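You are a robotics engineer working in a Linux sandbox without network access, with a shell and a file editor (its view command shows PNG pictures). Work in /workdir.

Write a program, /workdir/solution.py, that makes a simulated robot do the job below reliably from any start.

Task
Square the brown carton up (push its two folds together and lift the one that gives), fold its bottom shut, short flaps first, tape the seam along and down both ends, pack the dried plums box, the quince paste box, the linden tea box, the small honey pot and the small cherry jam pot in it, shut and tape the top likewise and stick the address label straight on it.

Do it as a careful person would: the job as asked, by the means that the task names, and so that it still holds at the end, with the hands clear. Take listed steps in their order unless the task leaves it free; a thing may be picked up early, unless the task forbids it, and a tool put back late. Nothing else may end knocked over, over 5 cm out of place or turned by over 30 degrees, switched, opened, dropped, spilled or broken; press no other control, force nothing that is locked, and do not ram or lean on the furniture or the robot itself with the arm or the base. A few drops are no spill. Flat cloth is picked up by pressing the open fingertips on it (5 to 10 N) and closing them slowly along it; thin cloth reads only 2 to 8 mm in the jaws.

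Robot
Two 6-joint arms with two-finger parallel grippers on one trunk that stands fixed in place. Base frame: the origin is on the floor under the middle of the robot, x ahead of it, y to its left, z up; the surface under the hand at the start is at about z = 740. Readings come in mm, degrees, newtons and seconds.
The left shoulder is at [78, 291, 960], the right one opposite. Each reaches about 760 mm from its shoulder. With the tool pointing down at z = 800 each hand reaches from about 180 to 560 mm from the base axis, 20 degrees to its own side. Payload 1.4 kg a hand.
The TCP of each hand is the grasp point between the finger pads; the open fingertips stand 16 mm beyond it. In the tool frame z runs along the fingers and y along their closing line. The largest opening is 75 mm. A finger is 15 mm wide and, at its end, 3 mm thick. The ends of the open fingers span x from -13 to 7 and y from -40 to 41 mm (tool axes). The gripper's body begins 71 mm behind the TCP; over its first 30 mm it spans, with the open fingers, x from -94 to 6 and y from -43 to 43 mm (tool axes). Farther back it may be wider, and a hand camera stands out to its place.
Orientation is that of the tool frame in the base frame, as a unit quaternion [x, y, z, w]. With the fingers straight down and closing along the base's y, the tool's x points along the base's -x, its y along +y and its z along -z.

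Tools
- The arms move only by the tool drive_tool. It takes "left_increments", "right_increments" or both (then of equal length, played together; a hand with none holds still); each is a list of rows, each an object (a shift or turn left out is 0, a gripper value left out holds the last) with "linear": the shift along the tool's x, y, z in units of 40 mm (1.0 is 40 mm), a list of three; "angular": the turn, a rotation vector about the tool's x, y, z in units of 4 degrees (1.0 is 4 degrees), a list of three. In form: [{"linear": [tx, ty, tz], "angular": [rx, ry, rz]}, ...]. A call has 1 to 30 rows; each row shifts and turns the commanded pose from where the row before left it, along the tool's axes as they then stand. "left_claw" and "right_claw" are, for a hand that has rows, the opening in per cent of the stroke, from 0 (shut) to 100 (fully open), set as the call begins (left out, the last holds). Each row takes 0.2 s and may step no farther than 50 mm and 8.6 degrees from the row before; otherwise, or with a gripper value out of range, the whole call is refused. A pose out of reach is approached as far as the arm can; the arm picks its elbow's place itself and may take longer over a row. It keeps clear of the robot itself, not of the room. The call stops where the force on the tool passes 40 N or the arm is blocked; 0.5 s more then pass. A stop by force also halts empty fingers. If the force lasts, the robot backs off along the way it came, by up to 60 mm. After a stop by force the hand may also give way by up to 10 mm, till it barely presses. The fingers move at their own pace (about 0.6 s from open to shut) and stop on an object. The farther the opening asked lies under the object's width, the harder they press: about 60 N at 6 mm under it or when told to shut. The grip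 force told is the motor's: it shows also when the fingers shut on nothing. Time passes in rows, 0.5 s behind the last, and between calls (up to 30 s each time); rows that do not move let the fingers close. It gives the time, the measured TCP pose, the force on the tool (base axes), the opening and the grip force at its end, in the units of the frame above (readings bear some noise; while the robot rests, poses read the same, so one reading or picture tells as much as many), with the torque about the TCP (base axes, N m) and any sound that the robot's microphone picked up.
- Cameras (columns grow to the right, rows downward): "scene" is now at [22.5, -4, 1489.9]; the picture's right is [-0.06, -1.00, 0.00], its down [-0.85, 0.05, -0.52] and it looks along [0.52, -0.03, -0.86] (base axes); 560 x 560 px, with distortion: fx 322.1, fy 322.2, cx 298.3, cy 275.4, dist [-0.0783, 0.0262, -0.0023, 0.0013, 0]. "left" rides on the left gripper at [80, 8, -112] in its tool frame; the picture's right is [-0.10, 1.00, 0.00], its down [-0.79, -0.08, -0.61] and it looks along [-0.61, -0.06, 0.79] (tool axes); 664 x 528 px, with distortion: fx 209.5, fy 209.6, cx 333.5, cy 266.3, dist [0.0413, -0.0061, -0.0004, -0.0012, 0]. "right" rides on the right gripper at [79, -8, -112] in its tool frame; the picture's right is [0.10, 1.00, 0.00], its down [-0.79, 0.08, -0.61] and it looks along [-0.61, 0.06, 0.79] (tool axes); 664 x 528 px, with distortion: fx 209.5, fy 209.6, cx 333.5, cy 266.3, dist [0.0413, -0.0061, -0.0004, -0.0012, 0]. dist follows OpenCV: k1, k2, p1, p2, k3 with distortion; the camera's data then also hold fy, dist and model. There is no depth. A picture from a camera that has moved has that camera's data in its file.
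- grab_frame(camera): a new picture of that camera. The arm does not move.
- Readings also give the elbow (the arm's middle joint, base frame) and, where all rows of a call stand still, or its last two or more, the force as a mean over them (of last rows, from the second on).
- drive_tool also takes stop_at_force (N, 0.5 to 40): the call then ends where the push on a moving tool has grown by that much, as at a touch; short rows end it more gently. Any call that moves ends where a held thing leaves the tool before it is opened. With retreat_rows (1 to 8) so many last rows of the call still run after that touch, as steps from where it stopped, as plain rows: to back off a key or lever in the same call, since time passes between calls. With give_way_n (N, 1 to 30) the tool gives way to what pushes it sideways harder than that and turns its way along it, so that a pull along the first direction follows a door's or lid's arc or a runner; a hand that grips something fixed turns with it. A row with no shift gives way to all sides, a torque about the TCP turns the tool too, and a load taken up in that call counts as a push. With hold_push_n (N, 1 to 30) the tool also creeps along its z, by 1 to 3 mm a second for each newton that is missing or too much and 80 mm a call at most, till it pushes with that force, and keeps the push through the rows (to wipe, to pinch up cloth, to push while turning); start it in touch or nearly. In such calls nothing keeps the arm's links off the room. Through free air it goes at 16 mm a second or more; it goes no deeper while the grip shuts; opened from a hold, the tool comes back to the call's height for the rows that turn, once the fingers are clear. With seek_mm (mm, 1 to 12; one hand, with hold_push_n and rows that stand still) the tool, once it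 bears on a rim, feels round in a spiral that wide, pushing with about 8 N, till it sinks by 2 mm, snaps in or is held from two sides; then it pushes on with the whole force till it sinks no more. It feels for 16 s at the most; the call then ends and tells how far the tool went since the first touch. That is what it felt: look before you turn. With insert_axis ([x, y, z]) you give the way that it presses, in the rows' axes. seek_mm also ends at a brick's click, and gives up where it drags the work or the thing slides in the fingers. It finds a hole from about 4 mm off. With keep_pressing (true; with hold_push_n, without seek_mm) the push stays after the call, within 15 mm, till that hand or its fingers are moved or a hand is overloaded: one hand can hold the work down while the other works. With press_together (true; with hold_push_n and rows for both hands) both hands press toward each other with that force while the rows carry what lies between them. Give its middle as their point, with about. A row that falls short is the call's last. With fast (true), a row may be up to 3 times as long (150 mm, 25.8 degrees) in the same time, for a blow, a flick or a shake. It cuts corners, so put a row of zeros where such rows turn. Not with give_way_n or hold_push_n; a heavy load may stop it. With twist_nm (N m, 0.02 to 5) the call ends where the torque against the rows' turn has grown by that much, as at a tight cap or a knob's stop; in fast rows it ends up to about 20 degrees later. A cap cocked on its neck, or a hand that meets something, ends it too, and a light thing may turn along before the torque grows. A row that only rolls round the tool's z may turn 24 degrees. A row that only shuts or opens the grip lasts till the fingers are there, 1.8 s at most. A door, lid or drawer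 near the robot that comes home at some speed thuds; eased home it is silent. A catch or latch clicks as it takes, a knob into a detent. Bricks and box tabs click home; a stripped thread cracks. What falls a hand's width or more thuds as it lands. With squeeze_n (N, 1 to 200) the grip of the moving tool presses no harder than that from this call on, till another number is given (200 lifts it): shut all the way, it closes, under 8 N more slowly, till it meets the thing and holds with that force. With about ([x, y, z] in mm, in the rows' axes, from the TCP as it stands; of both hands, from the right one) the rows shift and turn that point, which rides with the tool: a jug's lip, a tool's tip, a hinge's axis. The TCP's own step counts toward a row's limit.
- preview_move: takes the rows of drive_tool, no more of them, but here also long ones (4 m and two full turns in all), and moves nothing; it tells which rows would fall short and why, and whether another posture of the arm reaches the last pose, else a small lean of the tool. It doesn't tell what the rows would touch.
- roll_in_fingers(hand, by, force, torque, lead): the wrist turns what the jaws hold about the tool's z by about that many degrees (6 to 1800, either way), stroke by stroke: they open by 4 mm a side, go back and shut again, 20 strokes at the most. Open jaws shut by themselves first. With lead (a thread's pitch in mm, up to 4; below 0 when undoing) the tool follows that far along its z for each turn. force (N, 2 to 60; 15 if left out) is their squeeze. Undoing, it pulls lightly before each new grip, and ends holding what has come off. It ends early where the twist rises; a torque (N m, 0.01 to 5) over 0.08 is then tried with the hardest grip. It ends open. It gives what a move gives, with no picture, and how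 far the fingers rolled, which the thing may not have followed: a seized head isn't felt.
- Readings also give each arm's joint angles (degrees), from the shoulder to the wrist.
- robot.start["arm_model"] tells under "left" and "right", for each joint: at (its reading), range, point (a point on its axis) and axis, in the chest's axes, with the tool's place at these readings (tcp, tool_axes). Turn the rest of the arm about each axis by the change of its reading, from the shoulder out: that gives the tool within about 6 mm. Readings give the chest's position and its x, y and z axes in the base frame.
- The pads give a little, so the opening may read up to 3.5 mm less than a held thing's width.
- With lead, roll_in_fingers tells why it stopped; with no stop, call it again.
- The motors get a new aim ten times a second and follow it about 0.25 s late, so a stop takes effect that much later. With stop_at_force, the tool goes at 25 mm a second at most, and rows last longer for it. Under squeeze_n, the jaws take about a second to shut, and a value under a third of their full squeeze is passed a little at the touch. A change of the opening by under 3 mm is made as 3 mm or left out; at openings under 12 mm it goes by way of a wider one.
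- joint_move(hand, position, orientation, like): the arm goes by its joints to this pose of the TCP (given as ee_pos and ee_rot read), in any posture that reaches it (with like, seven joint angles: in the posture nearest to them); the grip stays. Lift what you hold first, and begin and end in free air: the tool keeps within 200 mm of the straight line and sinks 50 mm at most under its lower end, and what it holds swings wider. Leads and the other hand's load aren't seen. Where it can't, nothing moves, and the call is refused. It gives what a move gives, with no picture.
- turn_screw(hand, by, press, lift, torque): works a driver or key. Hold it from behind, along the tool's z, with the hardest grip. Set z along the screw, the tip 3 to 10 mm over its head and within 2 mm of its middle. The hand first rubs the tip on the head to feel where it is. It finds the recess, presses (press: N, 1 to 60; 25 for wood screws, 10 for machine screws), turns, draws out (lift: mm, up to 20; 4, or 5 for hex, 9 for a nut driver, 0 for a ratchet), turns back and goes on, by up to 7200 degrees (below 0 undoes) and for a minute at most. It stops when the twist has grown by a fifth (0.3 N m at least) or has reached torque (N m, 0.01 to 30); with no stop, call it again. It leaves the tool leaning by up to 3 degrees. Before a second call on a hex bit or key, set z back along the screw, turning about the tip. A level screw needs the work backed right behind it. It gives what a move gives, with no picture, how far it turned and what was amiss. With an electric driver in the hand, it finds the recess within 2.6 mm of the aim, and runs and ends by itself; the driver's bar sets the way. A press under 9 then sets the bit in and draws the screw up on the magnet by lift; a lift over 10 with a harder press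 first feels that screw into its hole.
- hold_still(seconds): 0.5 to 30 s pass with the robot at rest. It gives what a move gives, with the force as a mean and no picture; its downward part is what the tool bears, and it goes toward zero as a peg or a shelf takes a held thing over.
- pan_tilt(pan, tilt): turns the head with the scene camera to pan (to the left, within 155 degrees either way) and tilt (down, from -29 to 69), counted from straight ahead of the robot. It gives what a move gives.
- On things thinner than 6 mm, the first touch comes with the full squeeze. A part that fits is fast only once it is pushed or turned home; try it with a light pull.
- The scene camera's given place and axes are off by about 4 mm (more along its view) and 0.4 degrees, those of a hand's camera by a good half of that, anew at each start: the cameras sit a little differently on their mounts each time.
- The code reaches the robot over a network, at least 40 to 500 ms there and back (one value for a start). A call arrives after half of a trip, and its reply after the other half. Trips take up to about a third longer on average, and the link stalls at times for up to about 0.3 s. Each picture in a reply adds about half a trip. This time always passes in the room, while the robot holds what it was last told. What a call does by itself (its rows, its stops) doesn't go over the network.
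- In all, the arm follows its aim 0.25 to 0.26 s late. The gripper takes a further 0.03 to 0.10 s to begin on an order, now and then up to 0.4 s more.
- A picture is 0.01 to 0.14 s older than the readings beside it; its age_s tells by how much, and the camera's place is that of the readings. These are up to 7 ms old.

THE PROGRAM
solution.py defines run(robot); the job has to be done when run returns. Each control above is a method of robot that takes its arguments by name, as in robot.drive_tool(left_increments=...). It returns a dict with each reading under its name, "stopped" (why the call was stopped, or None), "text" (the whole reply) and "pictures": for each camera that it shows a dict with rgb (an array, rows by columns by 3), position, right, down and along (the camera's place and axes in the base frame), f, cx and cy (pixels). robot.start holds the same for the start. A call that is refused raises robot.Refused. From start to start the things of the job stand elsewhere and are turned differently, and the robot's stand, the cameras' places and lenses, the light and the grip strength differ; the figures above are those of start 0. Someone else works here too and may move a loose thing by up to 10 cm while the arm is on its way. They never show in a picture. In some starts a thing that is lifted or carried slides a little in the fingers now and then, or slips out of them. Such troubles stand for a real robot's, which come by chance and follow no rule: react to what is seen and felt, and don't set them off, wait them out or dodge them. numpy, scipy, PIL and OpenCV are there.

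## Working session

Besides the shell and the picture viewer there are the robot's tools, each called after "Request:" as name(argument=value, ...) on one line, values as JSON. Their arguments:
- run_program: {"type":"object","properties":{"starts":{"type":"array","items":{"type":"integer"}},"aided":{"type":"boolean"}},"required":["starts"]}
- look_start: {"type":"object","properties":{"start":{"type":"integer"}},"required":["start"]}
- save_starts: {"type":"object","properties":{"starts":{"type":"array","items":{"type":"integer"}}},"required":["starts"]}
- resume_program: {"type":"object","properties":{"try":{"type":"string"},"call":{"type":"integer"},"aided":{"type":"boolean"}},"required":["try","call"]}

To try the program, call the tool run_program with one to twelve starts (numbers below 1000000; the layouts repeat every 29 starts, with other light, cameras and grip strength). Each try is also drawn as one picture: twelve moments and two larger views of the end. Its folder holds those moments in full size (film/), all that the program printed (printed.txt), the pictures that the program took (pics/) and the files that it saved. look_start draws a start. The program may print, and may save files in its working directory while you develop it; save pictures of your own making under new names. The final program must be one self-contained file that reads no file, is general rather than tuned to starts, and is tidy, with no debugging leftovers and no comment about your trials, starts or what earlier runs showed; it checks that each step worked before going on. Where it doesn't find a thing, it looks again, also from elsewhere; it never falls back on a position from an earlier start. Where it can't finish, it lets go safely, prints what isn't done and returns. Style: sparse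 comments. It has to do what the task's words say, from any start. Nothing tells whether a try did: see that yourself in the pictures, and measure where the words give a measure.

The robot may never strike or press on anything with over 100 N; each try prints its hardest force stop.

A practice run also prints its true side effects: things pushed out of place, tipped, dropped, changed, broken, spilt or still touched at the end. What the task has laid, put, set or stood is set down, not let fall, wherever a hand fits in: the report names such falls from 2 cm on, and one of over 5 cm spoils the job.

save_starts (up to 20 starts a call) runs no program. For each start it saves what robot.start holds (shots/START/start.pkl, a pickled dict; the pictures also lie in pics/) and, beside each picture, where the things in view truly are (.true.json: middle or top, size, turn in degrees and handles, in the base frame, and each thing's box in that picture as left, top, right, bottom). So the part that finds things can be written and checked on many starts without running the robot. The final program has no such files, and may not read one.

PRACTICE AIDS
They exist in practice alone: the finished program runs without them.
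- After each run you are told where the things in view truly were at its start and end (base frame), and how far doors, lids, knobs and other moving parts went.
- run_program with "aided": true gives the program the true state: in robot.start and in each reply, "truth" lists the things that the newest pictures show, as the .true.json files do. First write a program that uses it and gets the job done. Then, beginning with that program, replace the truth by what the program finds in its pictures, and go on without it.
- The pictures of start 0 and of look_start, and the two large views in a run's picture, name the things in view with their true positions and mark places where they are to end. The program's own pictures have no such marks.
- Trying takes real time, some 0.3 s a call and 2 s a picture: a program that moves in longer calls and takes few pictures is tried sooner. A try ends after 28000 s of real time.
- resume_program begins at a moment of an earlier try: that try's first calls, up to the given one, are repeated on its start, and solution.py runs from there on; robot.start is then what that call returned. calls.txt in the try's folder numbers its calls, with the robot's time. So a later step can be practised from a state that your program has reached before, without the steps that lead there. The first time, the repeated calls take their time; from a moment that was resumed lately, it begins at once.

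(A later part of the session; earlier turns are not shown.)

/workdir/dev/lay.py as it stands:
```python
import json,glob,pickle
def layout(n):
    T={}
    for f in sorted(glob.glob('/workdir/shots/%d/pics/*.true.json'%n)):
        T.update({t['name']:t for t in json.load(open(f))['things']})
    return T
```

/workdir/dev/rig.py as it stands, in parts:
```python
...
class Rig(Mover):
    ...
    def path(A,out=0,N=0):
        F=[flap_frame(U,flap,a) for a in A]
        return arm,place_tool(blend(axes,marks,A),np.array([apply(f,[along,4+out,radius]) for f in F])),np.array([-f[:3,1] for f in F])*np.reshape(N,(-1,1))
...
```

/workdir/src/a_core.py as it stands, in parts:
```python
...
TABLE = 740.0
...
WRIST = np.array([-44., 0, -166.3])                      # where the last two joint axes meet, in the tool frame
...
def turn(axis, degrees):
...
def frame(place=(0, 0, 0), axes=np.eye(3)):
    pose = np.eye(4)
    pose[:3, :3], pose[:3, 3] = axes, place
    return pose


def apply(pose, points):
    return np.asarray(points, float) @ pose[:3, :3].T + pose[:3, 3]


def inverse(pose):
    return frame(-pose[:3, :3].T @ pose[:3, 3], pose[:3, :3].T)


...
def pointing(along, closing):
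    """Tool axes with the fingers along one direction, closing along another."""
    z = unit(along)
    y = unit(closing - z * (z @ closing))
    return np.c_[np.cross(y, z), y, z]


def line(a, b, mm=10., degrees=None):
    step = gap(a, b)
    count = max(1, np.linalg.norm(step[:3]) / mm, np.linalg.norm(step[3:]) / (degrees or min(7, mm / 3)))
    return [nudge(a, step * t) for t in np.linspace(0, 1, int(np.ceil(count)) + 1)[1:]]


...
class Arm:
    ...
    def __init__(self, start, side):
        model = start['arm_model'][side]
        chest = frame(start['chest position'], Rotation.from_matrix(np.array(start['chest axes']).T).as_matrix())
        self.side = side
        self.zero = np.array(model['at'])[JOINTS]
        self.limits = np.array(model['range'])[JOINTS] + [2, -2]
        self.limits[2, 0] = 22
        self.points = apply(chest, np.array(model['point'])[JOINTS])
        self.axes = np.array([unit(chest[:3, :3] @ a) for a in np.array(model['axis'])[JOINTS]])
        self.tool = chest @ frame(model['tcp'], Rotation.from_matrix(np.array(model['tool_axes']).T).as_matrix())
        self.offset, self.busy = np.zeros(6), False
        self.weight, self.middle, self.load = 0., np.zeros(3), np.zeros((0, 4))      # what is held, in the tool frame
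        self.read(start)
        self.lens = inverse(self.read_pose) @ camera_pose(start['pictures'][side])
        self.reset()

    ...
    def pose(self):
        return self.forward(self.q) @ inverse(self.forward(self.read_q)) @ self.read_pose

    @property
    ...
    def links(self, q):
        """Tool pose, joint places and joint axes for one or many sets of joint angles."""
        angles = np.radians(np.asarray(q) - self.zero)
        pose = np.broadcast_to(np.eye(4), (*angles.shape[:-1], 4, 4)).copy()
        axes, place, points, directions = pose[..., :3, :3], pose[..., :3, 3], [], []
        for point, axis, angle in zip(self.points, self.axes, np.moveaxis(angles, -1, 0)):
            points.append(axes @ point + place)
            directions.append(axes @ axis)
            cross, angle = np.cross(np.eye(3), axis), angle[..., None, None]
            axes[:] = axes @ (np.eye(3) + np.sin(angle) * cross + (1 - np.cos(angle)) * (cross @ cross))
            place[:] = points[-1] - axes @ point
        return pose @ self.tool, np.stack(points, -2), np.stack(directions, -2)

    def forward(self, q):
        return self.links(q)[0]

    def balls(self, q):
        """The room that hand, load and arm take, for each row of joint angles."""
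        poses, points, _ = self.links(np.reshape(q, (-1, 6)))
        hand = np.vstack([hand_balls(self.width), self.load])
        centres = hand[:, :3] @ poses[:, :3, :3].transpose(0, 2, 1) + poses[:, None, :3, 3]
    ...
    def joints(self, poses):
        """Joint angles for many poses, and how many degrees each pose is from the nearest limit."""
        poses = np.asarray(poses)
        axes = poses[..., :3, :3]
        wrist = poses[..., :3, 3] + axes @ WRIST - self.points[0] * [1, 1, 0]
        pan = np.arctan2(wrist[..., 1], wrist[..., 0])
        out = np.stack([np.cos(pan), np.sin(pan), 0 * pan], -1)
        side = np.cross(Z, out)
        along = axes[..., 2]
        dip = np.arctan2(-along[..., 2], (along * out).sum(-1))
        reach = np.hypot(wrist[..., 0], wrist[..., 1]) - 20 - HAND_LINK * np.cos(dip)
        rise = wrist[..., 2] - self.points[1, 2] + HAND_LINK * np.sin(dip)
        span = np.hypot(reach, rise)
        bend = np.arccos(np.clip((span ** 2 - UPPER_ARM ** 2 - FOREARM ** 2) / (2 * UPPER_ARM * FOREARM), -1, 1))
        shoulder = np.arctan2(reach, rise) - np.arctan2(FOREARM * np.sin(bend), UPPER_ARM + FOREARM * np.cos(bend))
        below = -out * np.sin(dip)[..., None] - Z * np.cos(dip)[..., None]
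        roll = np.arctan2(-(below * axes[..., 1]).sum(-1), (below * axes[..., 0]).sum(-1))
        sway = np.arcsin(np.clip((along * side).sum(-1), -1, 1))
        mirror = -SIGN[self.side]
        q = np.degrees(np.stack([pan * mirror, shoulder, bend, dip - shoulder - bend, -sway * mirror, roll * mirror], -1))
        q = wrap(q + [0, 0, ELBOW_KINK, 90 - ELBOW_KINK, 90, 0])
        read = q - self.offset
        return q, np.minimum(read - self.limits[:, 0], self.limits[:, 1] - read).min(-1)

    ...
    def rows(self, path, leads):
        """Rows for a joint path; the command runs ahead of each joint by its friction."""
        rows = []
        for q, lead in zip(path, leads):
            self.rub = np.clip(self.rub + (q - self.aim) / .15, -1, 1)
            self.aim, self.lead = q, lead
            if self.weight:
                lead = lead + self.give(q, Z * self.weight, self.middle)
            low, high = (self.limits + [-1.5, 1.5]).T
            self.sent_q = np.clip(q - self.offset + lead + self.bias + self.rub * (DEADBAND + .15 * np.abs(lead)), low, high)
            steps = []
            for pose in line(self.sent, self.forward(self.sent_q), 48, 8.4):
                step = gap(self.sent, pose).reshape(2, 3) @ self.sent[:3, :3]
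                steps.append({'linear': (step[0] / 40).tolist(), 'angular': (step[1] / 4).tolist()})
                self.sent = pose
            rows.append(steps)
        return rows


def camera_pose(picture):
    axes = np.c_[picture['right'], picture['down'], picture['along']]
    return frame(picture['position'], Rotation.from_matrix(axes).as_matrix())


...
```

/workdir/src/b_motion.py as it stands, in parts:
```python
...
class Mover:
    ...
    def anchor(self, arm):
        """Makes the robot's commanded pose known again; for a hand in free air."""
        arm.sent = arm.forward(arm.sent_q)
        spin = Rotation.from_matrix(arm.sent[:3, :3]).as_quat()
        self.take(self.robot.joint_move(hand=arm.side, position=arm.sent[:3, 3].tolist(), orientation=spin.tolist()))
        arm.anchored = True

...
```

Request:
run_program(starts=[3,5,13,8,11,15], aided=true)

```text
start 3: the program ran to its end; ended at 113 s after 84 calls; force stops 0; side effects: none; picture: runs/075_start3/film.png
truly, at the start (base frame, mm): brown carton middle [440.0, 54.0, 742.0], turned -112.0 degrees; dried plums box middle [316.0, 279.0, 758.0], turned 106.0 degrees; brown carton inside top [399.0, 70.0, 818.0], turned -112.0 degrees; quince paste box middle [619.0, 395.0, 754.0], turned -72.0 degrees; linden tea box middle [401.0, 542.0, 760.0], turned 60.0 degrees; small honey pot middle [635.0, -436.0, 761.0], turned -166.0 degrees; small cherry jam pot middle [338.0, -526.0, 761.0], turned 69.0 degrees; address label middle [464.0, 301.0, 815.0], turned -65.0 degrees; red tape gun middle [444.0, -322.0, 769.0], turned -1.0 degrees; label feeder middle [488.0, 312.0, 777.0], turned -65.0 degrees; brown carton right wall middle [371.0, -118.0, 744.0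], turned to 2.0 degrees (shut 90.0, open 0.0); brown carton right top flap middle [450.0, -150.0, 744.0], turned to -0.0 degrees (shut 90.0, open 0.0); brown carton right bottom flap middle [293.0, -87.0, 744.0], turned to -0.0 degrees (shut 90.0, open 0.0); brown carton back wall middle [384.0, -86.0, 751.0], turned to 178.0 degrees (shut 90.0, open 0.0); brown carton back top flap middle [467.0, -119.0, 751.0], turned to 0.0 degrees (shut 90.0, open 0.0); brown carton back bottom flap middle [302.0, -53.0, 751.0], turned to 0.0 degrees (shut 90.0, open 0.0)
truly, at the end (base frame, mm): dried plums box middle [316.0, 279.0, 758.0], turned 106.0 degrees; brown carton inside top [399.0, 70.0, 818.0], turned -112.0 degrees; quince paste box middle [619.0, 395.0, 754.0], turned -72.0 degrees; linden tea box middle [401.0, 542.0, 760.0], turned 60.0 degrees; small honey pot middle [635.0, -436.0, 761.0], turned -166.0 degrees; small cherry jam pot middle [338.0, -526.0, 761.0], turned 69.0 degrees; address label middle [464.0, 301.0, 815.0], turned -65.0 degrees
truly, parts that move: brown carton right wall turns from 90 (shut) to 0 (open) degrees: 2 at the start, 2 to 2 on the way, 2 at the end; brown carton right top flap turns from 90 (shut) to 0 (open) degrees: -0 at the start, -0 to -0 on the way, -0 at the end; brown carton right bottom flap turns from 90 (shut) to 0 (open) degrees: -0 at the start, -0 to -0 on the way, -0 at the end; brown carton back wall turns from 90 (shut) to 0 (open) degrees: 178 at the start, 178 to 178 on the way, 178 at the end; brown carton back top flap turns from 90 (shut) to 0 (open) degrees: 0 at the start, 0 to 0 on the way, 0 at the end; brown carton back bottom flap turns from 90 (shut) to 0 (open) degrees: 0 at the start, 0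 to 0 on the way, 0 at the end; brown carton left wall turns from 90 (shut) to 0 (open) degrees: 2 at the start, 2 to 2 on the way, 2 at the end; brown carton left bottom flap turns from 90 (shut) to 0 (open) degrees: 0 at the start, 0 to 0 on the way, 0 at the end
10 123

start 5: the program ran to its end; ended at 134 s after 88 calls; force stops 0; side effects: none; picture: runs/075_start5/film.png
truly, at the start (base frame, mm): brown carton middle [498.0, 47.0, 742.0], turned -92.0 degrees; dried plums box middle [448.0, 500.0, 758.0], turned -7.0 degrees; brown carton inside top [453.0, 49.0, 818.0], turned -92.0 degrees; quince paste box middle [471.0, 289.0, 754.0], turned 47.0 degrees; linden tea box middle [710.0, 478.0, 760.0], turned 44.0 degrees; small honey pot middle [500.0, -443.0, 761.0], turned 52.0 degrees; small cherry jam pot middle [714.0, -96.0, 761.0], turned -95.0 degrees; address label middle [587.0, 280.0, 815.0], turned -95.0 degrees; brown carton right bottom flap middle [408.0, -135.0, 744.0], turned to -0.0 degrees (shut 90.0, open 0.0); brown carton back bottom flap middle [405.0, -100.0, 751.0], turned to 0.0 degrees (shut 90.0, open 0.0); red tape gun middle [614.0, -301.0, 769.0], turned -2.0 degrees; brown carton back wall middle [494.0, -102.0, 751.0], turned to 178.0 degrees (shut 90.0, open 0.0)
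truly, at the end (base frame, mm): dried plums box middle [448.0, 500.0, 758.0], turned -7.0 degrees; brown carton inside top [453.0, 49.0, 818.0], turned -92.0 degrees; quince paste box middle [471.0, 289.0, 754.0], turned 47.0 degrees; linden tea box middle [710.0, 478.0, 760.0], turned 44.0 degrees; small honey pot middle [500.0, -443.0, 761.0], turned 52.0 degrees; small cherry jam pot middle [714.0, -96.0, 761.0], turned -95.0 degrees; address label middle [587.0, 280.0, 815.0], turned -95.0 degrees
truly, parts that move: brown carton right bottom flap turns from 90 (shut) to 0 (open) degrees: -0 at the start, -0 to -0 on the way, -0 at the end; brown carton back bottom flap turns from 90 (shut) to 0 (open) degrees: 0 at the start, 0 to 0 on the way, 0 at the end; brown carton back wall turns from 90 (shut) to 0 (open) degrees: 178 at the start, 178 to 178 on the way, 178 at the end; brown carton left wall turns from 90 (shut) to 0 (open) degrees: 2 at the start, 2 to 2 on the way, 2 at the end; brown carton left top flap turns from 90 (shut) to 0 (open) degrees: 0 at the start, 0 to 0 on the way, 0 at the end; brown carton left bottom flap turns from 90 (shut) to 0 (open) degrees: 0 at the start, 0 to 0 on the way, 0 at the end; brown carton front top flap turns from 90 (shut) to 0 (open) degrees: 0 at the start, 0 to 0 on the way, 0 at the end; brown carton front bottom flap turns from 90 (shut) to 0 (open) degrees: 0 at the start, 0 to 0 on the way, 0 at the end
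10 137

start 13: the program ran to its end; ended at 153 s after 86 calls; force stops 0; side effects: none; picture: runs/075_start13/film.png
truly, at the start (base frame, mm): brown carton middle [315.0, 115.0, 742.0], turned -6.0 degrees; dried plums box middle [590.0, 415.0, 758.0], turned 67.0 degrees; brown carton inside top [310.0, 71.0, 818.0], turned -6.0 degrees; quince paste box middle [294.0, 310.0, 754.0], turned -41.0 degrees; linden tea box middle [307.0, 414.0, 760.0], turned 170.0 degrees; small honey pot middle [464.0, -412.0, 761.0], turned -76.0 degrees; small cherry jam pot middle [349.0, -470.0, 761.0], turned -148.0 degrees; address label middle [427.0, 347.0, 815.0], turned -117.0 degrees; red tape gun middle [354.0, -221.0, 769.0], turned 6.0 degrees; label feeder middle [450.0, 336.0, 777.0], turned -117.0 degrees; brown carton left top flap middle [289.0, 203.0, 748.0], turned to 0.0 degrees (shut 90.0, open 0.0); brown carton front top flap middle [324.0, 203.0, 742.0], turned to 0.0 degrees (shut 90.0, open 0.0)
truly, at the end (base frame, mm): dried plums box middle [590.0, 415.0, 758.0], turned 67.0 degrees; brown carton inside top [310.0, 71.0, 818.0], turned -6.0 degrees; quince paste box middle [294.0, 310.0, 754.0], turned -41.0 degrees; linden tea box middle [307.0, 414.0, 760.0], turned 170.0 degrees; small honey pot middle [464.0, -412.0, 761.0], turned -76.0 degrees; small cherry jam pot middle [349.0, -470.0, 761.0], turned -148.0 degrees; address label middle [427.0, 347.0, 815.0], turned -117.0 degrees
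truly, parts that move: brown carton left top flap turns from 90 (shut) to 0 (open) degrees: 0 at the start, 0 to 0 on the way, 0 at the end; brown carton front top flap turns from 90 (shut) to 0 (open) degrees: 0 at the start, 0 to 0 on the way, 0 at the end; brown carton left wall turns from 90 (shut) to 0 (open) degrees: 2 at the start, 2 to 2 on the way, 2 at the end; brown carton left bottom flap turns from 90 (shut) to 0 (open) degrees: 0 at the start, 0 to 0 on the way, 0 at the end; brown carton front bottom flap turns from 90 (shut) to 0 (open) degrees: 0 at the start, 0 to 0 on the way, 0 at the end; brown carton back wall turns from 90 (shut) to 0 (open) degrees: 178 at the start, 178 to 178 on the way, 178 at the end; brown carton back top flap turns from 90 (shut) to 0 (open) degrees: 0 at the start, 0 to 0 on the way, 0 at the end; brown carton back bottom flap turns from 90 (shut) to 0 (open) degrees: 0 at the start, 0 to 0 on the way, 0 at the end
12 152

start 8: the program ran to its end; ended at 157 s after 86 calls; force stops 0; side effects: none; picture: runs/075_start8/film.png
truly, at the start (base frame, mm): dried plums box middle [476.0, 333.0, 758.0], turned 145.0 degrees; brown carton inside top [506.0, 129.0, 818.0], turned -117.0 degrees; quince paste box middle [468.0, 520.0, 754.0], turned -143.0 degrees; linden tea box middle [659.0, 579.0, 760.0], turned 60.0 degrees; small honey pot middle [516.0, -415.0, 761.0], turned -100.0 degrees; small cherry jam pot middle [607.0, -409.0, 761.0], turned 112.0 degrees; address label middle [614.0, 339.0, 815.0], turned -82.0 degrees; brown carton right bottom flap middle [387.0, -18.0, 744.0], turned to -0.0 degrees (shut 90.0, open 0.0); brown carton back bottom flap middle [399.0, 15.0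, 751.0], turned to 0.0 degrees (shut 90.0, open 0.0); brown carton back wall middle [479.0, -25.0, 751.0], turned to 178.0 degrees (shut 90.0, open 0.0); brown carton front bottom flap middle [467.0, 149.0, 742.0], turned to 0.0 degrees (shut 90.0, open 0.0); brown carton back top flap middle [558.0, -65.0, 751.0], turned to 0.0 degrees (shut 90.0, open 0.0); brown carton left bottom flap middle [486.0, 178.0, 748.0], turned to 0.0 degrees (shut 90.0, open 0.0); brown carton left wall middle [562.0, 140.0, 748.0], turned to 2.0 degrees (shut 90.0, open 0.0); brown carton front top flap middle [625.0, 69.0, 742.0], turned to 0.0 degrees (shut 90.0, open 0.0); brown carton left top flap middle [638.0, 102.0, 748.0], turned to 0.0 degrees (shut 90.0, open 0.0)
truly, at the end (base frame, mm): brown carton middle [546.0, 109.0, 742.0], turned -117.0 degrees; dried plums box middle [476.0, 333.0, 758.0], turned 145.0 degrees; brown carton inside top [506.0, 129.0, 818.0], turned -117.0 degrees; quince paste box middle [468.0, 520.0, 754.0], turned -143.0 degrees; linden tea box middle [659.0, 579.0, 760.0], turned 60.0 degrees; small honey pot middle [516.0, -415.0, 761.0], turned -100.0 degrees; small cherry jam pot middle [607.0, -409.0, 761.0], turned 112.0 degrees; address label middle [614.0, 339.0, 815.0], turned -82.0 degrees
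truly, parts that move: brown carton right bottom flap turns from 90 (shut) to 0 (open) degrees: -0 at the start, -0 to -0 on the way, -0 at the end; brown carton back bottom flap turns from 90 (shut) to 0 (open) degrees: 0 at the start, 0 to 0 on the way, 0 at the end; brown carton back wall turns from 90 (shut) to 0 (open) degrees: 178 at the start, 178 to 178 on the way, 178 at the end; brown carton front bottom flap turns from 90 (shut) to 0 (open) degrees: 0 at the start, 0 to 0 on the way, 0 at the end; brown carton back top flap turns from 90 (shut) to 0 (open) degrees: 0 at the start, 0 to 0 on the way, 0 at the end; brown carton left bottom flap turns from 90 (shut) to 0 (open) degrees: 0 at the start, 0 to 0 on the way, 0 at the end; brown carton left wall turns from 90 (shut) to 0 (open) degrees: 2 at the start, 2 to 2 on the way, 2 at the end; brown carton front top flap turns from 90 (shut) to 0 (open) degrees: 0 at the start, 0 to 0 on the way, 0 at the end
15 152

start 11: the program ran to its end; ended at 125 s after 88 calls; force stops 0; side effects: none; picture: runs/075_start11/film.png
truly, at the start (base frame, mm): dried plums box middle [468.0, 407.0, 758.0], turned 172.0 degrees; brown carton inside top [409.0, -43.0, 818.0], turned 5.0 degrees; quince paste box middle [368.0, 446.0, 754.0], turned -112.0 degrees; linden tea box middle [331.0, 278.0, 760.0], turned -173.0 degrees; small honey pot middle [305.0, -484.0, 761.0], turned -55.0 degrees; small cherry jam pot middle [598.0, -526.0, 761.0], turned -42.0 degrees; address label middle [526.0, 226.0, 815.0], turned -83.0 degrees; red tape gun middle [467.0, -266.0, 769.0], turned 13.0 degrees; label feeder middle [552.0, 230.0, 777.0], turned -83.0 degrees
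truly, at the end (base frame, mm): dried plums box middle [468.0, 407.0, 758.0], turned 172.0 degrees; brown carton inside top [409.0, -43.0, 818.0], turned 5.0 degrees; quince paste box middle [368.0, 446.0, 754.0], turned -112.0 degrees; linden tea box middle [331.0, 278.0, 760.0], turned -173.0 degrees; small honey pot middle [305.0, -484.0, 761.0], turned -55.0 degrees; small cherry jam pot middle [598.0, -526.0, 761.0], turned -42.0 degrees; address label middle [526.0, 226.0, 815.0], turned -83.0 degrees
truly, parts that move: brown carton back wall turns from 90 (shut) to 0 (open) degrees: 178 at the start, 178 to 178 on the way, 178 at the end; brown carton back bottom flap turns from 90 (shut) to 0 (open) degrees: 0 at the start, 0 to 0 on the way, 0 at the end; brown carton left wall turns from 90 (shut) to 0 (open) degrees: 2 at the start, 2 to 2 on the way, 2 at the end; brown carton front bottom flap turns from 90 (shut) to 0 (open) degrees: 0 at the start, 0 to 0 on the way, 0 at the end; brown carton left bottom flap turns from 90 (shut) to 0 (open) degrees: 0 at the start, 0 to 0 on the way, 0 at the end; brown carton back top flap turns from 90 (shut) to 0 (open) degrees: 0 at the start, 0 to 0 on the way, 0 at the end; brown carton front top flap turns from 90 (shut) to 0 (open) degrees: 0 at the start, 0 to 0 on the way, 0 at the end; brown carton right bottom flap turns from 90 (shut) to 0 (open) degrees: -0 at the start, -0 to -0 on the way, -0 at the end
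10 133

start 15: the program ran to its end; ended at 119 s after 86 calls; force stops 0; side effects: none; picture: runs/075_start15/film.png
truly, at the start (base frame, mm): dried plums box middle [389.0, 380.0, 758.0], turned -169.0 degrees; brown carton inside top [430.0, 146.0, 818.0], turned -77.0 degrees; quince paste box middle [501.0, 403.0, 754.0], turned -19.0 degrees; linden tea box middle [629.0, 479.0, 760.0], turned -46.0 degrees; small honey pot middle [547.0, -460.0, 761.0], turned 87.0 degrees; small cherry jam pot middle [535.0, -361.0, 761.0], turned 109.0 degrees; address label middle [614.0, 323.0, 815.0], turned -78.0 degrees; brown carton back bottom flap middle [421.0, -10.0, 751.0], turned to 0.0 degrees (shut 90.0, open 0.0); brown carton right bottom flap middle [432.0, -44.0, 744.0], turned to -0.0 degrees (shut 90.0, open 0.0); brown carton front bottom flap middle [387.0, 136.0, 742.0], turned to 0.0 degrees (shut 90.0, open 0.0); brown carton back wall middle [507.0, 9.0, 751.0], turned to 178.0 degrees (shut 90.0, open 0.0); brown carton left bottom flap middle [383.0, 171.0, 748.0], turned to 0.0 degrees (shut 90.0, open 0.0); red tape gun middle [484.0, -238.0, 769.0], turned 0.0 degrees; brown carton left wall middle [466.0, 190.0, 748.0], turned to 2.0 degrees (shut 90.0, open 0.0); brown carton back top flap middle [594.0, 29.0, 751.0], turned to 0.0 degrees (shut 90.0, open 0.0); brown carton front top flap middle [560.0, 175.0, 742.0], turned to 0.0 degrees (shut 90.0, open 0.0)
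truly, at the end (base frame, mm): brown carton middle [474.0, 156.0, 742.0], turned -77.0 degrees; dried plums box middle [389.0, 380.0, 758.0], turned -169.0 degrees; brown carton inside top [430.0, 146.0, 818.0], turned -77.0 degrees; quince paste box middle [501.0, 403.0, 754.0], turned -19.0 degrees; linden tea box middle [629.0, 479.0, 760.0], turned -46.0 degrees; small honey pot middle [547.0, -460.0, 761.0], turned 87.0 degrees; small cherry jam pot middle [535.0, -361.0, 761.0], turned 109.0 degrees; address label middle [614.0, 323.0, 815.0], turned -78.0 degrees
truly, parts that move: brown carton back bottom flap turns from 90 (shut) to 0 (open) degrees: 0 at the start, 0 to 0 on the way, 0 at the end; brown carton right bottom flap turns from 90 (shut) to 0 (open) degrees: -0 at the start, -0 to -0 on the way, -0 at the end; brown carton front bottom flap turns from 90 (shut) to 0 (open) degrees: 0 at the start, 0 to 0 on the way, 0 at the end; brown carton back wall turns from 90 (shut) to 0 (open) degrees: 178 at the start, 178 to 178 on the way, 178 at the end; brown carton left bottom flap turns from 90 (shut) to 0 (open) degrees: 0 at the start, 0 to 0 on the way, 0 at the end; brown carton left wall turns from 90 (shut) to 0 (open) degrees: 2 at the start, 2 to 2 on the way, 2 at the end; brown carton back top flap turns from 90 (shut) to 0 (open) degrees: 0 at the start, 0 to 0 on the way, 0 at the end; brown carton front top flap turns from 90 (shut) to 0 (open) degrees: 0 at the start, 0 to 0 on the way, 0 at the end
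12 123
```

```bash
cd /workdir
python3 - <<'E'
import pickle
from PIL import Image
W=Image.new('RGB',(560*3,400*2))
for k,n in enumerate([3,5,13,8,11,15]):
    st,sh=pickle.load(open('runs/075_start%d/survey.pkl'%n,'rb'))
    W.paste(Image.fromarray(sh[0][1]['rgb']).crop((0,40,560,440)),((k%3)*560,(k//3)*400))
W.save('dev/m.png')
st,sh=pickle.load(open('runs/075_start3/survey.pkl','rb'))
W=Image.new('RGB',(332*6,264*3))
for k,s in enumerate(sh[1:]): W.paste(Image.fromarray(s[1]['rgb']).resize((332,264),Image.LANCZOS),((k%6)*332,(k//6)*264))
W.save('dev/m2.png')
E
```

```text
(no output)
```

View /workdir/dev/m.png

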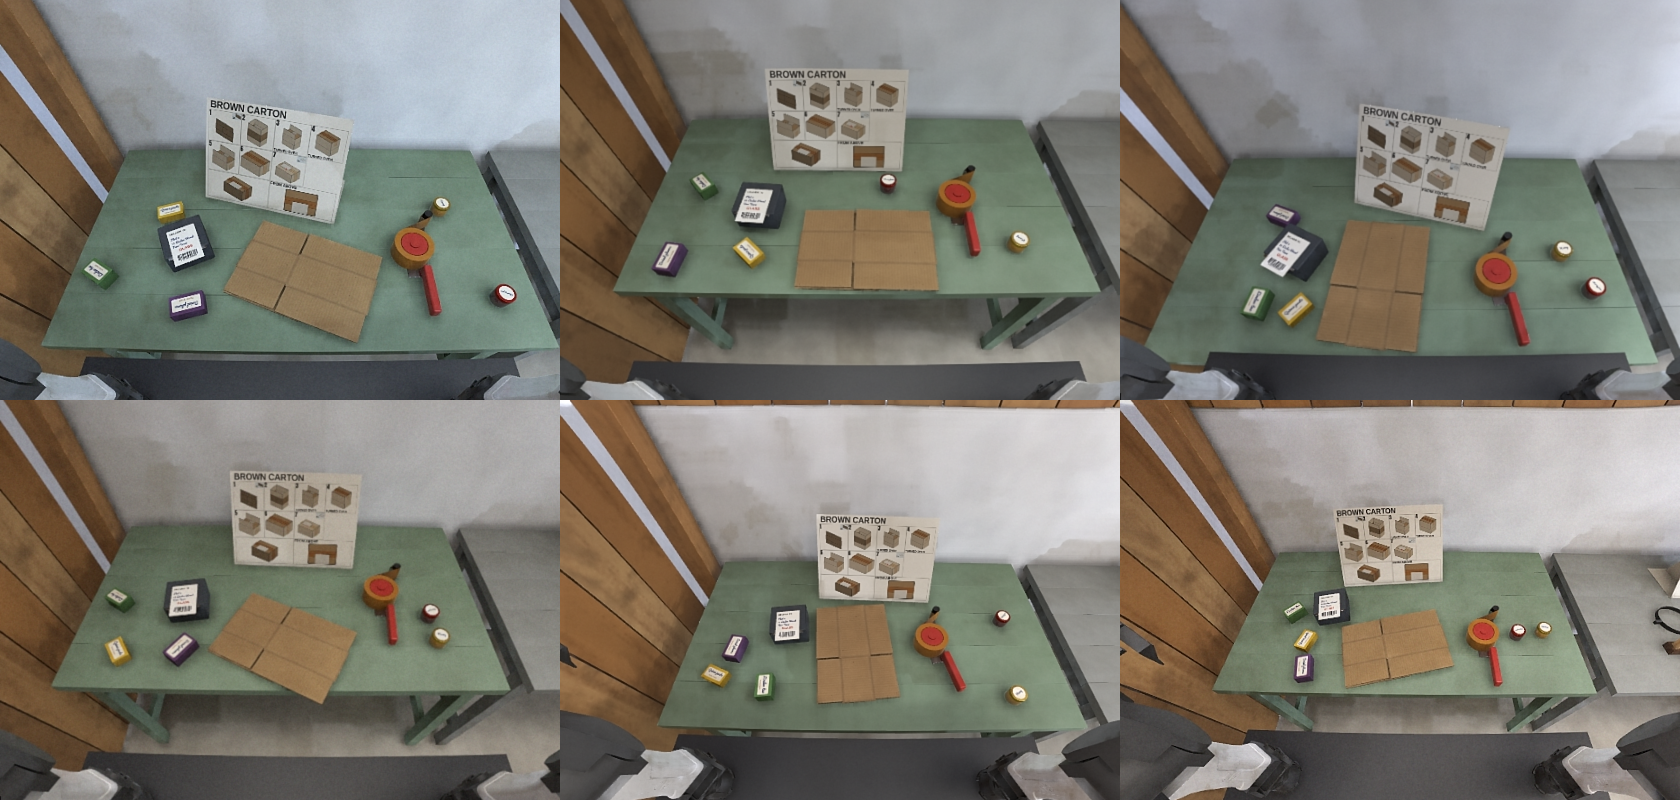

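View /workdir/dev/m2.png

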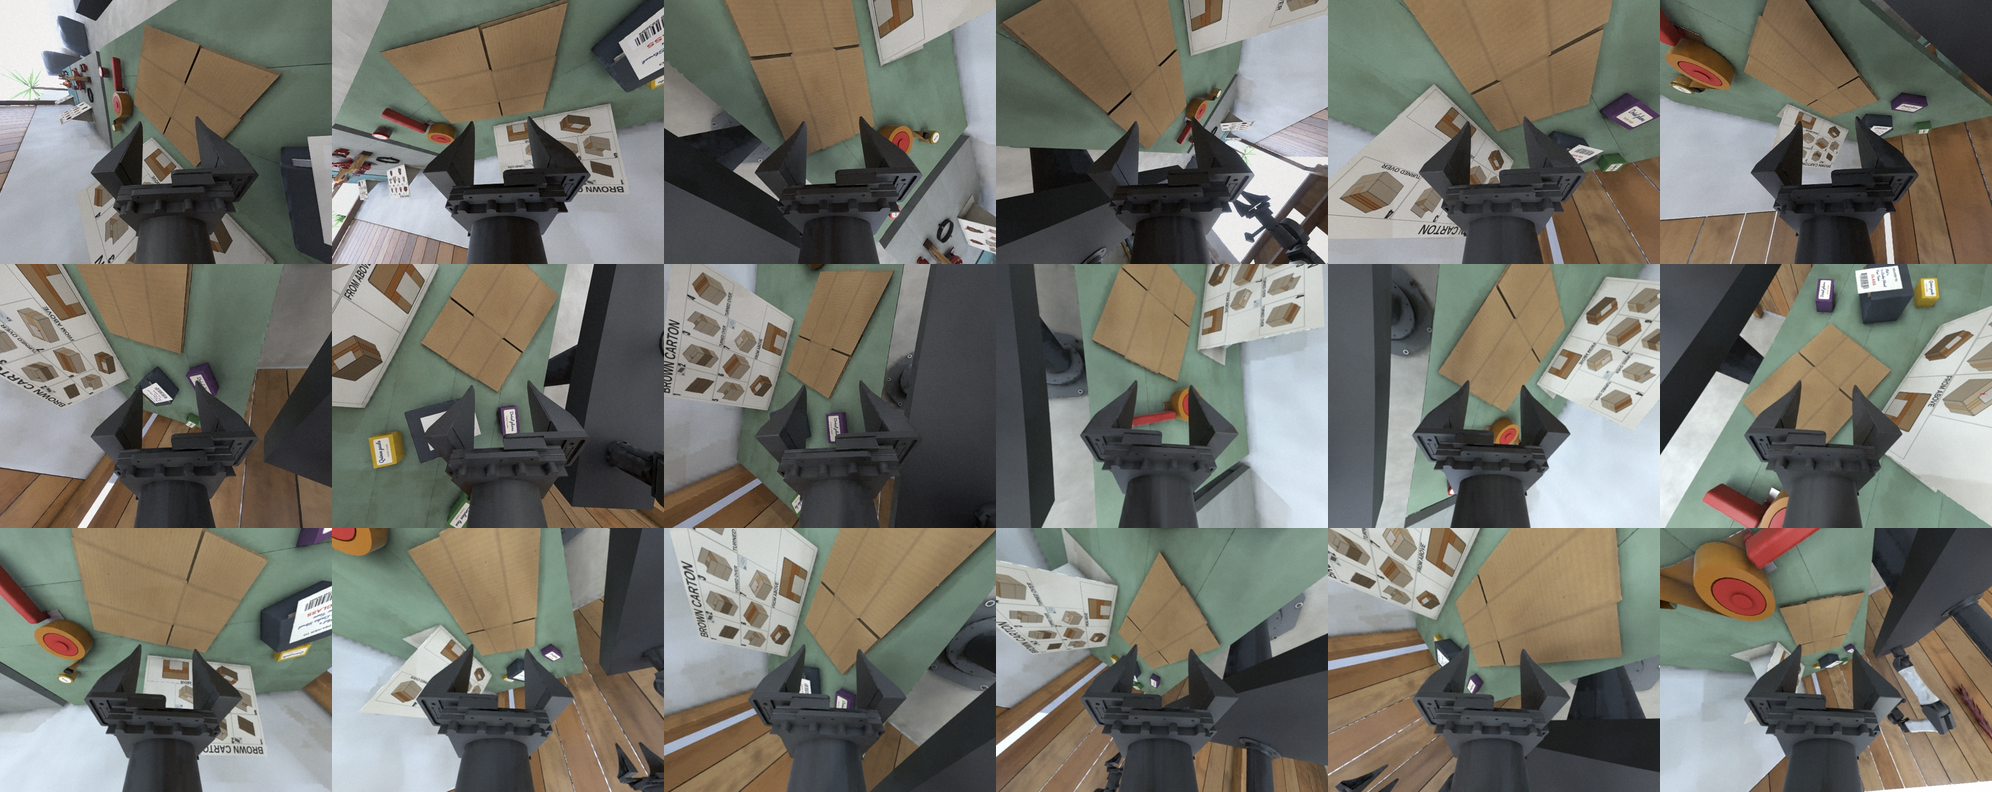

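```bash
cd /workdir && python3 - <<'E'
import re
s=open('src/a_core.py').read()
s=s.replace("        self.offset, self.busy = np.zeros(6), False\n","        self.offset, self.shift, self.busy = np.zeros(6), np.zeros(3), False\n")
s=s.replace("""        return self.forward(self.q) @ inverse(self.forward(self.read_q)) @ self.read_pose
""","""        return self.forward(self.q) @ inverse(self.nominal(self.read_q)) @ self.read_pose
""")
s=s.replace("""        pose = np.broadcast_to(np.eye(4), (*angles.shape[:-1], 4, 4)).copy()""","""        pose = np.broadcast_to(frame(self.shift), (*angles.shape[:-1], 4, 4)).copy()""")
s=s.replace("""        return self.links(q)[0]

""","""        return self.links(q)[0]

    def nominal(self, q):
        return frame(-self.shift) @ self.forward(q)

""")
s=s.replace("wrist = poses[..., :3, 3] + axes @ WRIST - self.points[0] * [1, 1, 0]","wrist = poses[..., :3, 3] + axes @ WRIST - self.points[0] * [1, 1, 0] - self.shift")
s=s.replace("line(self.sent, self.forward(self.sent_q), 48, 8.4)","line(self.sent, self.nominal(self.sent_q), 48, 8.4)")
open('src/a_core.py','w').write(s)
s=open('src/b_motion.py').read()
s=s.replace("arm.sent = arm.forward(arm.sent_q)","arm.sent = arm.nominal(arm.sent_q)")
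open('src/b_motion.py','w').write(s)
E
cat > src/d_view.py <<'E'
from c_stroke import *


# ---------------------------------------------------------------- pictures

class View:
    """A picture with its camera's true pose. Colours are log ratios to the table's green: red/green, blue/green, green."""

    def __init__(self, picture, pose, balls=(), green=None):
        self.pose = pose
        self.focal, self.middle = np.array([picture['f'], picture['fy']]), np.array([picture['cx'], picture['cy']])
        self.dist = np.array(picture['dist'], float)
        self.rgb = cv2.GaussianBlur(np.asarray(picture['rgb'], np.float32), (0, 0), .6) + 6
        self.clear = np.ones(self.rgb.shape[:2], np.float32)
        self.hide(balls)
        red, mid, blue = np.log(self.rgb).transpose(2, 0, 1)
        colour = np.dstack([red - mid, blue - mid, mid])
        spots = grid(np.arange(380, 700, 8), np.arange(-500, 500, 8), TABLE)
        seen = self.at(colour, spots)[self.at(self.clear, spots, 0) > .9]
        seen = seen[(seen[:, 0] < -.1) & (seen[:, 1] < -.03) & (seen[:, 2] > 3.6)]
        self.green = np.median(seen, 0) if green is None or len(seen) > 600 else green
        self.colour = (colour - self.green).astype(np.float32)

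    def hide(self, balls):
        ring = np.radians(np.arange(0, 360, 30))
        for *centre, radius in balls:
            ray = centre - self.pose[:3, 3]
            if ray @ self.pose[:3, 2] > radius:
                across = pointing(ray, self.pose[:3, 1] + .1)[:, :2] * (radius + 3 + np.linalg.norm(ray) / 60)
                self.fill(self.clear, centre + np.c_[np.cos(ring), np.sin(ring)] @ across.T, 0)

    def fill(self, layer, points, value=1):
        corners = np.clip(self.project(points), -3000, 3000) * 16
        cv2.fillConvexPoly(layer, cv2.convexHull(corners.astype(np.int32)), value, shift=4)

    def project(self, points, pose=None):
        pose = self.pose if pose is None else pose
        v = (np.asarray(points, float) - pose[:3, 3]) @ pose[:3, :3]
        x, y = np.moveaxis(v[..., :2] / np.maximum(v[..., 2:], 1e-3), -1, 0)
        k1, k2, p1, p2, k3 = self.dist
        r = np.minimum(x * x + y * y, 5)
        k = 1 + r * (k1 + r * (k2 + r * k3))
        bent = np.stack([x * k + 2 * p1 * x * y + p2 * (r + 2 * x * x), y * k + 2 * p2 * x * y + p1 * (r + 2 * y * y)], -1)
        return bent * self.focal + self.middle

    def read(self, layer, pixels, outside=np.nan):
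        flat = np.clip(pixels, -9, 9999).astype(np.float32).reshape(-1, 2)
        rows = np.pad(flat, ((0, 1024 - len(flat) % 1024), (0, 0))).reshape(-1, 1024, 2)
        values = cv2.remap(layer, rows, None, cv2.INTER_LINEAR, borderValue=(outside,) * 4)
        return values.reshape(-1, *layer.shape[2:])[:len(flat)].reshape(*pixels.shape[:-1], *layer.shape[2:])

    def at(self, layer, points, outside=np.nan):
        return self.read(layer, self.project(points), outside)


def grid(*axes):
    return np.stack(np.meshgrid(*axes, indexing='ij'), -1).astype(float).squeeze()
E
cat > dev/ds.py <<'E'
"""survey dataset helpers"""
import sys,pickle,glob; sys.path[:0]=['/workdir/src','/workdir/dev']
import numpy as np
from lay import layout
from d_view import *
np.set_printoptions(precision=2,suppress=True,linewidth=200)
def load(n):
    st,sh=pickle.load(open(glob.glob('/workdir/runs/*_start%d/survey.pkl'%n)[0],'rb')); T=layout(n%29)
    for s in sh: T.update({t['name']:t for t in s[3] or []})
    return st,sh,T
def flat_truth(T):
    t=T['brown carton inside']; w=T.get('brown carton'); 
    if w: return frame([*w['centre'][:2],740],turn(Z,w['yaw']+90))@frame([0,-75,0])
    return frame([*t['top'][:2],740],turn(Z,t['yaw']+90))@frame([45,-75,0])
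def pose(t): return frame(t['centre'],turn(Z,t['yaw']))
SETS=[int(f.split('start')[1].split('/')[0]) for f in sorted(glob.glob('/workdir/runs/*/survey.pkl'))]
E
python3 - <<'E'
import sys; sys.path[:0]=['/workdir/dev']
from ds import *
out={}
for n in SETS:
    st,sh,T=load(n); v=View(sh[0][1],camera_pose(sh[0][1])); K=flat_truth(T)
    def s(name,P): c=v.at(v.colour,P).reshape(-1,3); out.setdefault(name,[]).append(np.median(c,0))
    s('card',apply(K,grid(np.arange(-100,100,10),np.arange(-150,150,10),10)))
    for nm in('dried plums box','quince paste box','linden tea box'):
        t=T[nm]; h=np.array(t['size'])/2; P=pose(t)
        c=v.at(v.colour,apply(P,grid(np.linspace(-1,1,15)*h[0],np.linspace(-1,1,9)*h[1],np.linspace(-1,1,7)*h[2])*.85)).reshape(-1,3)
        k=np.argsort(c[:,2])[:len(c)//3]; out.setdefault(nm,[]).append(np.median(c[k],0))
    G=pose(T['red tape gun'])@frame([-66.7,-17.7,0]); s('handle',apply(G,grid(np.arange(-70,20,5),[-3,0,3],5)))
    s('roll',apply(G,[[100+45*np.cos(t),26+45*np.sin(t),24] for t in np.arange(0,6,.2)]))
    s('label',apply(pose(T['address label']),grid(np.arange(-30,30,3),np.arange(-50,50,3),0)))
    print(n,v.green)
for k,x in out.items(): print(k,*x)
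E
```

```text
11 [-0.11 -0.17  4.89]
13 [-0.14 -0.13  4.83]
15 [-0.1  -0.19  4.9 ]
3 [-0.18 -0.11  4.88]
5 [-0.13 -0.16  4.87]
8 [-0.11 -0.19  4.87]
card [ 0.36 -0.17 -0.13] [ 0.35 -0.17 -0.16] [ 0.34 -0.17 -0.02] [ 0.34 -0.17 -0.05] [ 0.34 -0.17 -0.06] [ 0.34 -0.17 -0.08]
dried plums box [ 0.39  0.51 -0.8 ] [ 0.4   0.48 -0.88] [ 0.42  0.51 -0.77] [ 0.41  0.49 -0.67] [ 0.38  0.53 -0.88] [ 0.45  0.5  -1.09]
quince paste box [ 0.33 -0.72 -0.21] [ 0.33 -0.74 -0.17] [ 0.32 -0.78 -0.06] [ 0.3  -0.63  0.07] [ 0.24 -0.46 -0.09] [ 0.3  -0.68 -0.12]
linden tea box [-0.17 -0.26 -0.41] [-0.19 -0.26 -0.55] [-0.17 -0.34 -0.56] [-0.15 -0.27 -0.22] [-0.2  -0.3  -0.52] [-0.18 -0.32 -0.66]
handle [ 0.98  0.05 -0.63] [ 1.03  0.1  -0.65] [ 1.02  0.07 -0.5 ] [ 1.08  0.08 -0.67] [ 1.09  0.07 -0.67] [ 1.11  0.04 -0.75]
roll [ 0.54 -0.4  -0.16] [ 0.54 -0.44 -0.16] [ 0.52 -0.47 -0.08] [ 0.53 -0.55 -0.13] [ 0.55 -0.53 -0.22] [ 0.54 -0.47 -0.27]
label [0.15 0.14 0.45] [0.15 0.13 0.47] [0.14 0.16 0.44] [0.15 0.14 0.46] [0.14 0.13 0.44] [0.15 0.14 0.4 ]
```

```bash
cd /workdir && sed -i 's/seen = seen\[(seen\[:, 0\] < -.1) & (seen\[:, 1\] < -.03) & (seen\[:, 2\] > 3.6)\]/seen = seen[(seen[:, 0] < 0) \& (seen[:, 1] < 0) \& (seen[:, :2].sum(1) < -.16) \& (seen[:, 2] > 3.9)]/' src/d_view.py && python3 - <<'E'
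import sys; sys.path[:0]=['/workdir/dev']
from ds import *
from PIL import Image
for n in SETS:
    st,sh,T=load(n); arms={h:Arm(st,h) for h in SIDES}; o=[]
    for c,p,R,_ in sh[:1]+sh[1::4]:
        v=View(p,camera_pose(p)); o.append(v.green)
    print(n,*o)
st,sh,T=load(5); v=View(sh[0][1],camera_pose(sh[0][1])); c=v.colour
f=lambda c:np.clip(np.dstack([128+c[...,0]*200,128+c[...,2]*100,128+c[...,1]*200]),0,255).astype('u1')
a=cv2.resize(f(c)[90:350,40:540],None,fx=2,fy=2,interpolation=cv2.INTER_NEAREST)
v=View(sh[3][1],camera_pose(sh[3][1])); Image.fromarray(np.hstack([a,f(v.colour)[:520]])).save('dev/m.png')
E
```

```text
11 [-0.11 -0.17  4.84] [-0.13 -0.15  4.94] [-0.13 -0.16  4.91] [-0.12 -0.15  4.97] [-0.15 -0.15  4.75] [-0.15 -0.14  4.8 ]
13 [-0.14 -0.13  4.82] [-0.13 -0.13  4.77] [-0.13 -0.13  4.64] [-0.13 -0.12  4.85] [-0.17 -0.14  4.7 ] [-0.17 -0.14  4.65]
15 [-0.09 -0.18  4.96] [-0.08 -0.17  5.  ] [-0.08 -0.18  5.05] [-0.08 -0.17  5.09] [-0.09 -0.18  5.  ] [-0.09 -0.18  4.98]
3 [-0.18 -0.11  4.87] [-0.14 -0.13  4.66] [-0.15 -0.13  4.78] [-0.15 -0.13  4.78] [-0.18 -0.12  4.92] [-0.18 -0.14  4.96]
5 [-0.13 -0.16  4.86] [-0.11 -0.17  4.98] [-0.1  -0.17  4.88] [-0.11 -0.18  4.85] [-0.1  -0.18  4.84] [-0.1  -0.18  4.99]
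8 [-0.1  -0.18  4.88] [-0.1  -0.17  5.09] [-0.1  -0.18  5.  ] [-0.09 -0.17  4.97] [-0.13 -0.17  4.8 ] [-0.13 -0.16  4.83]
```

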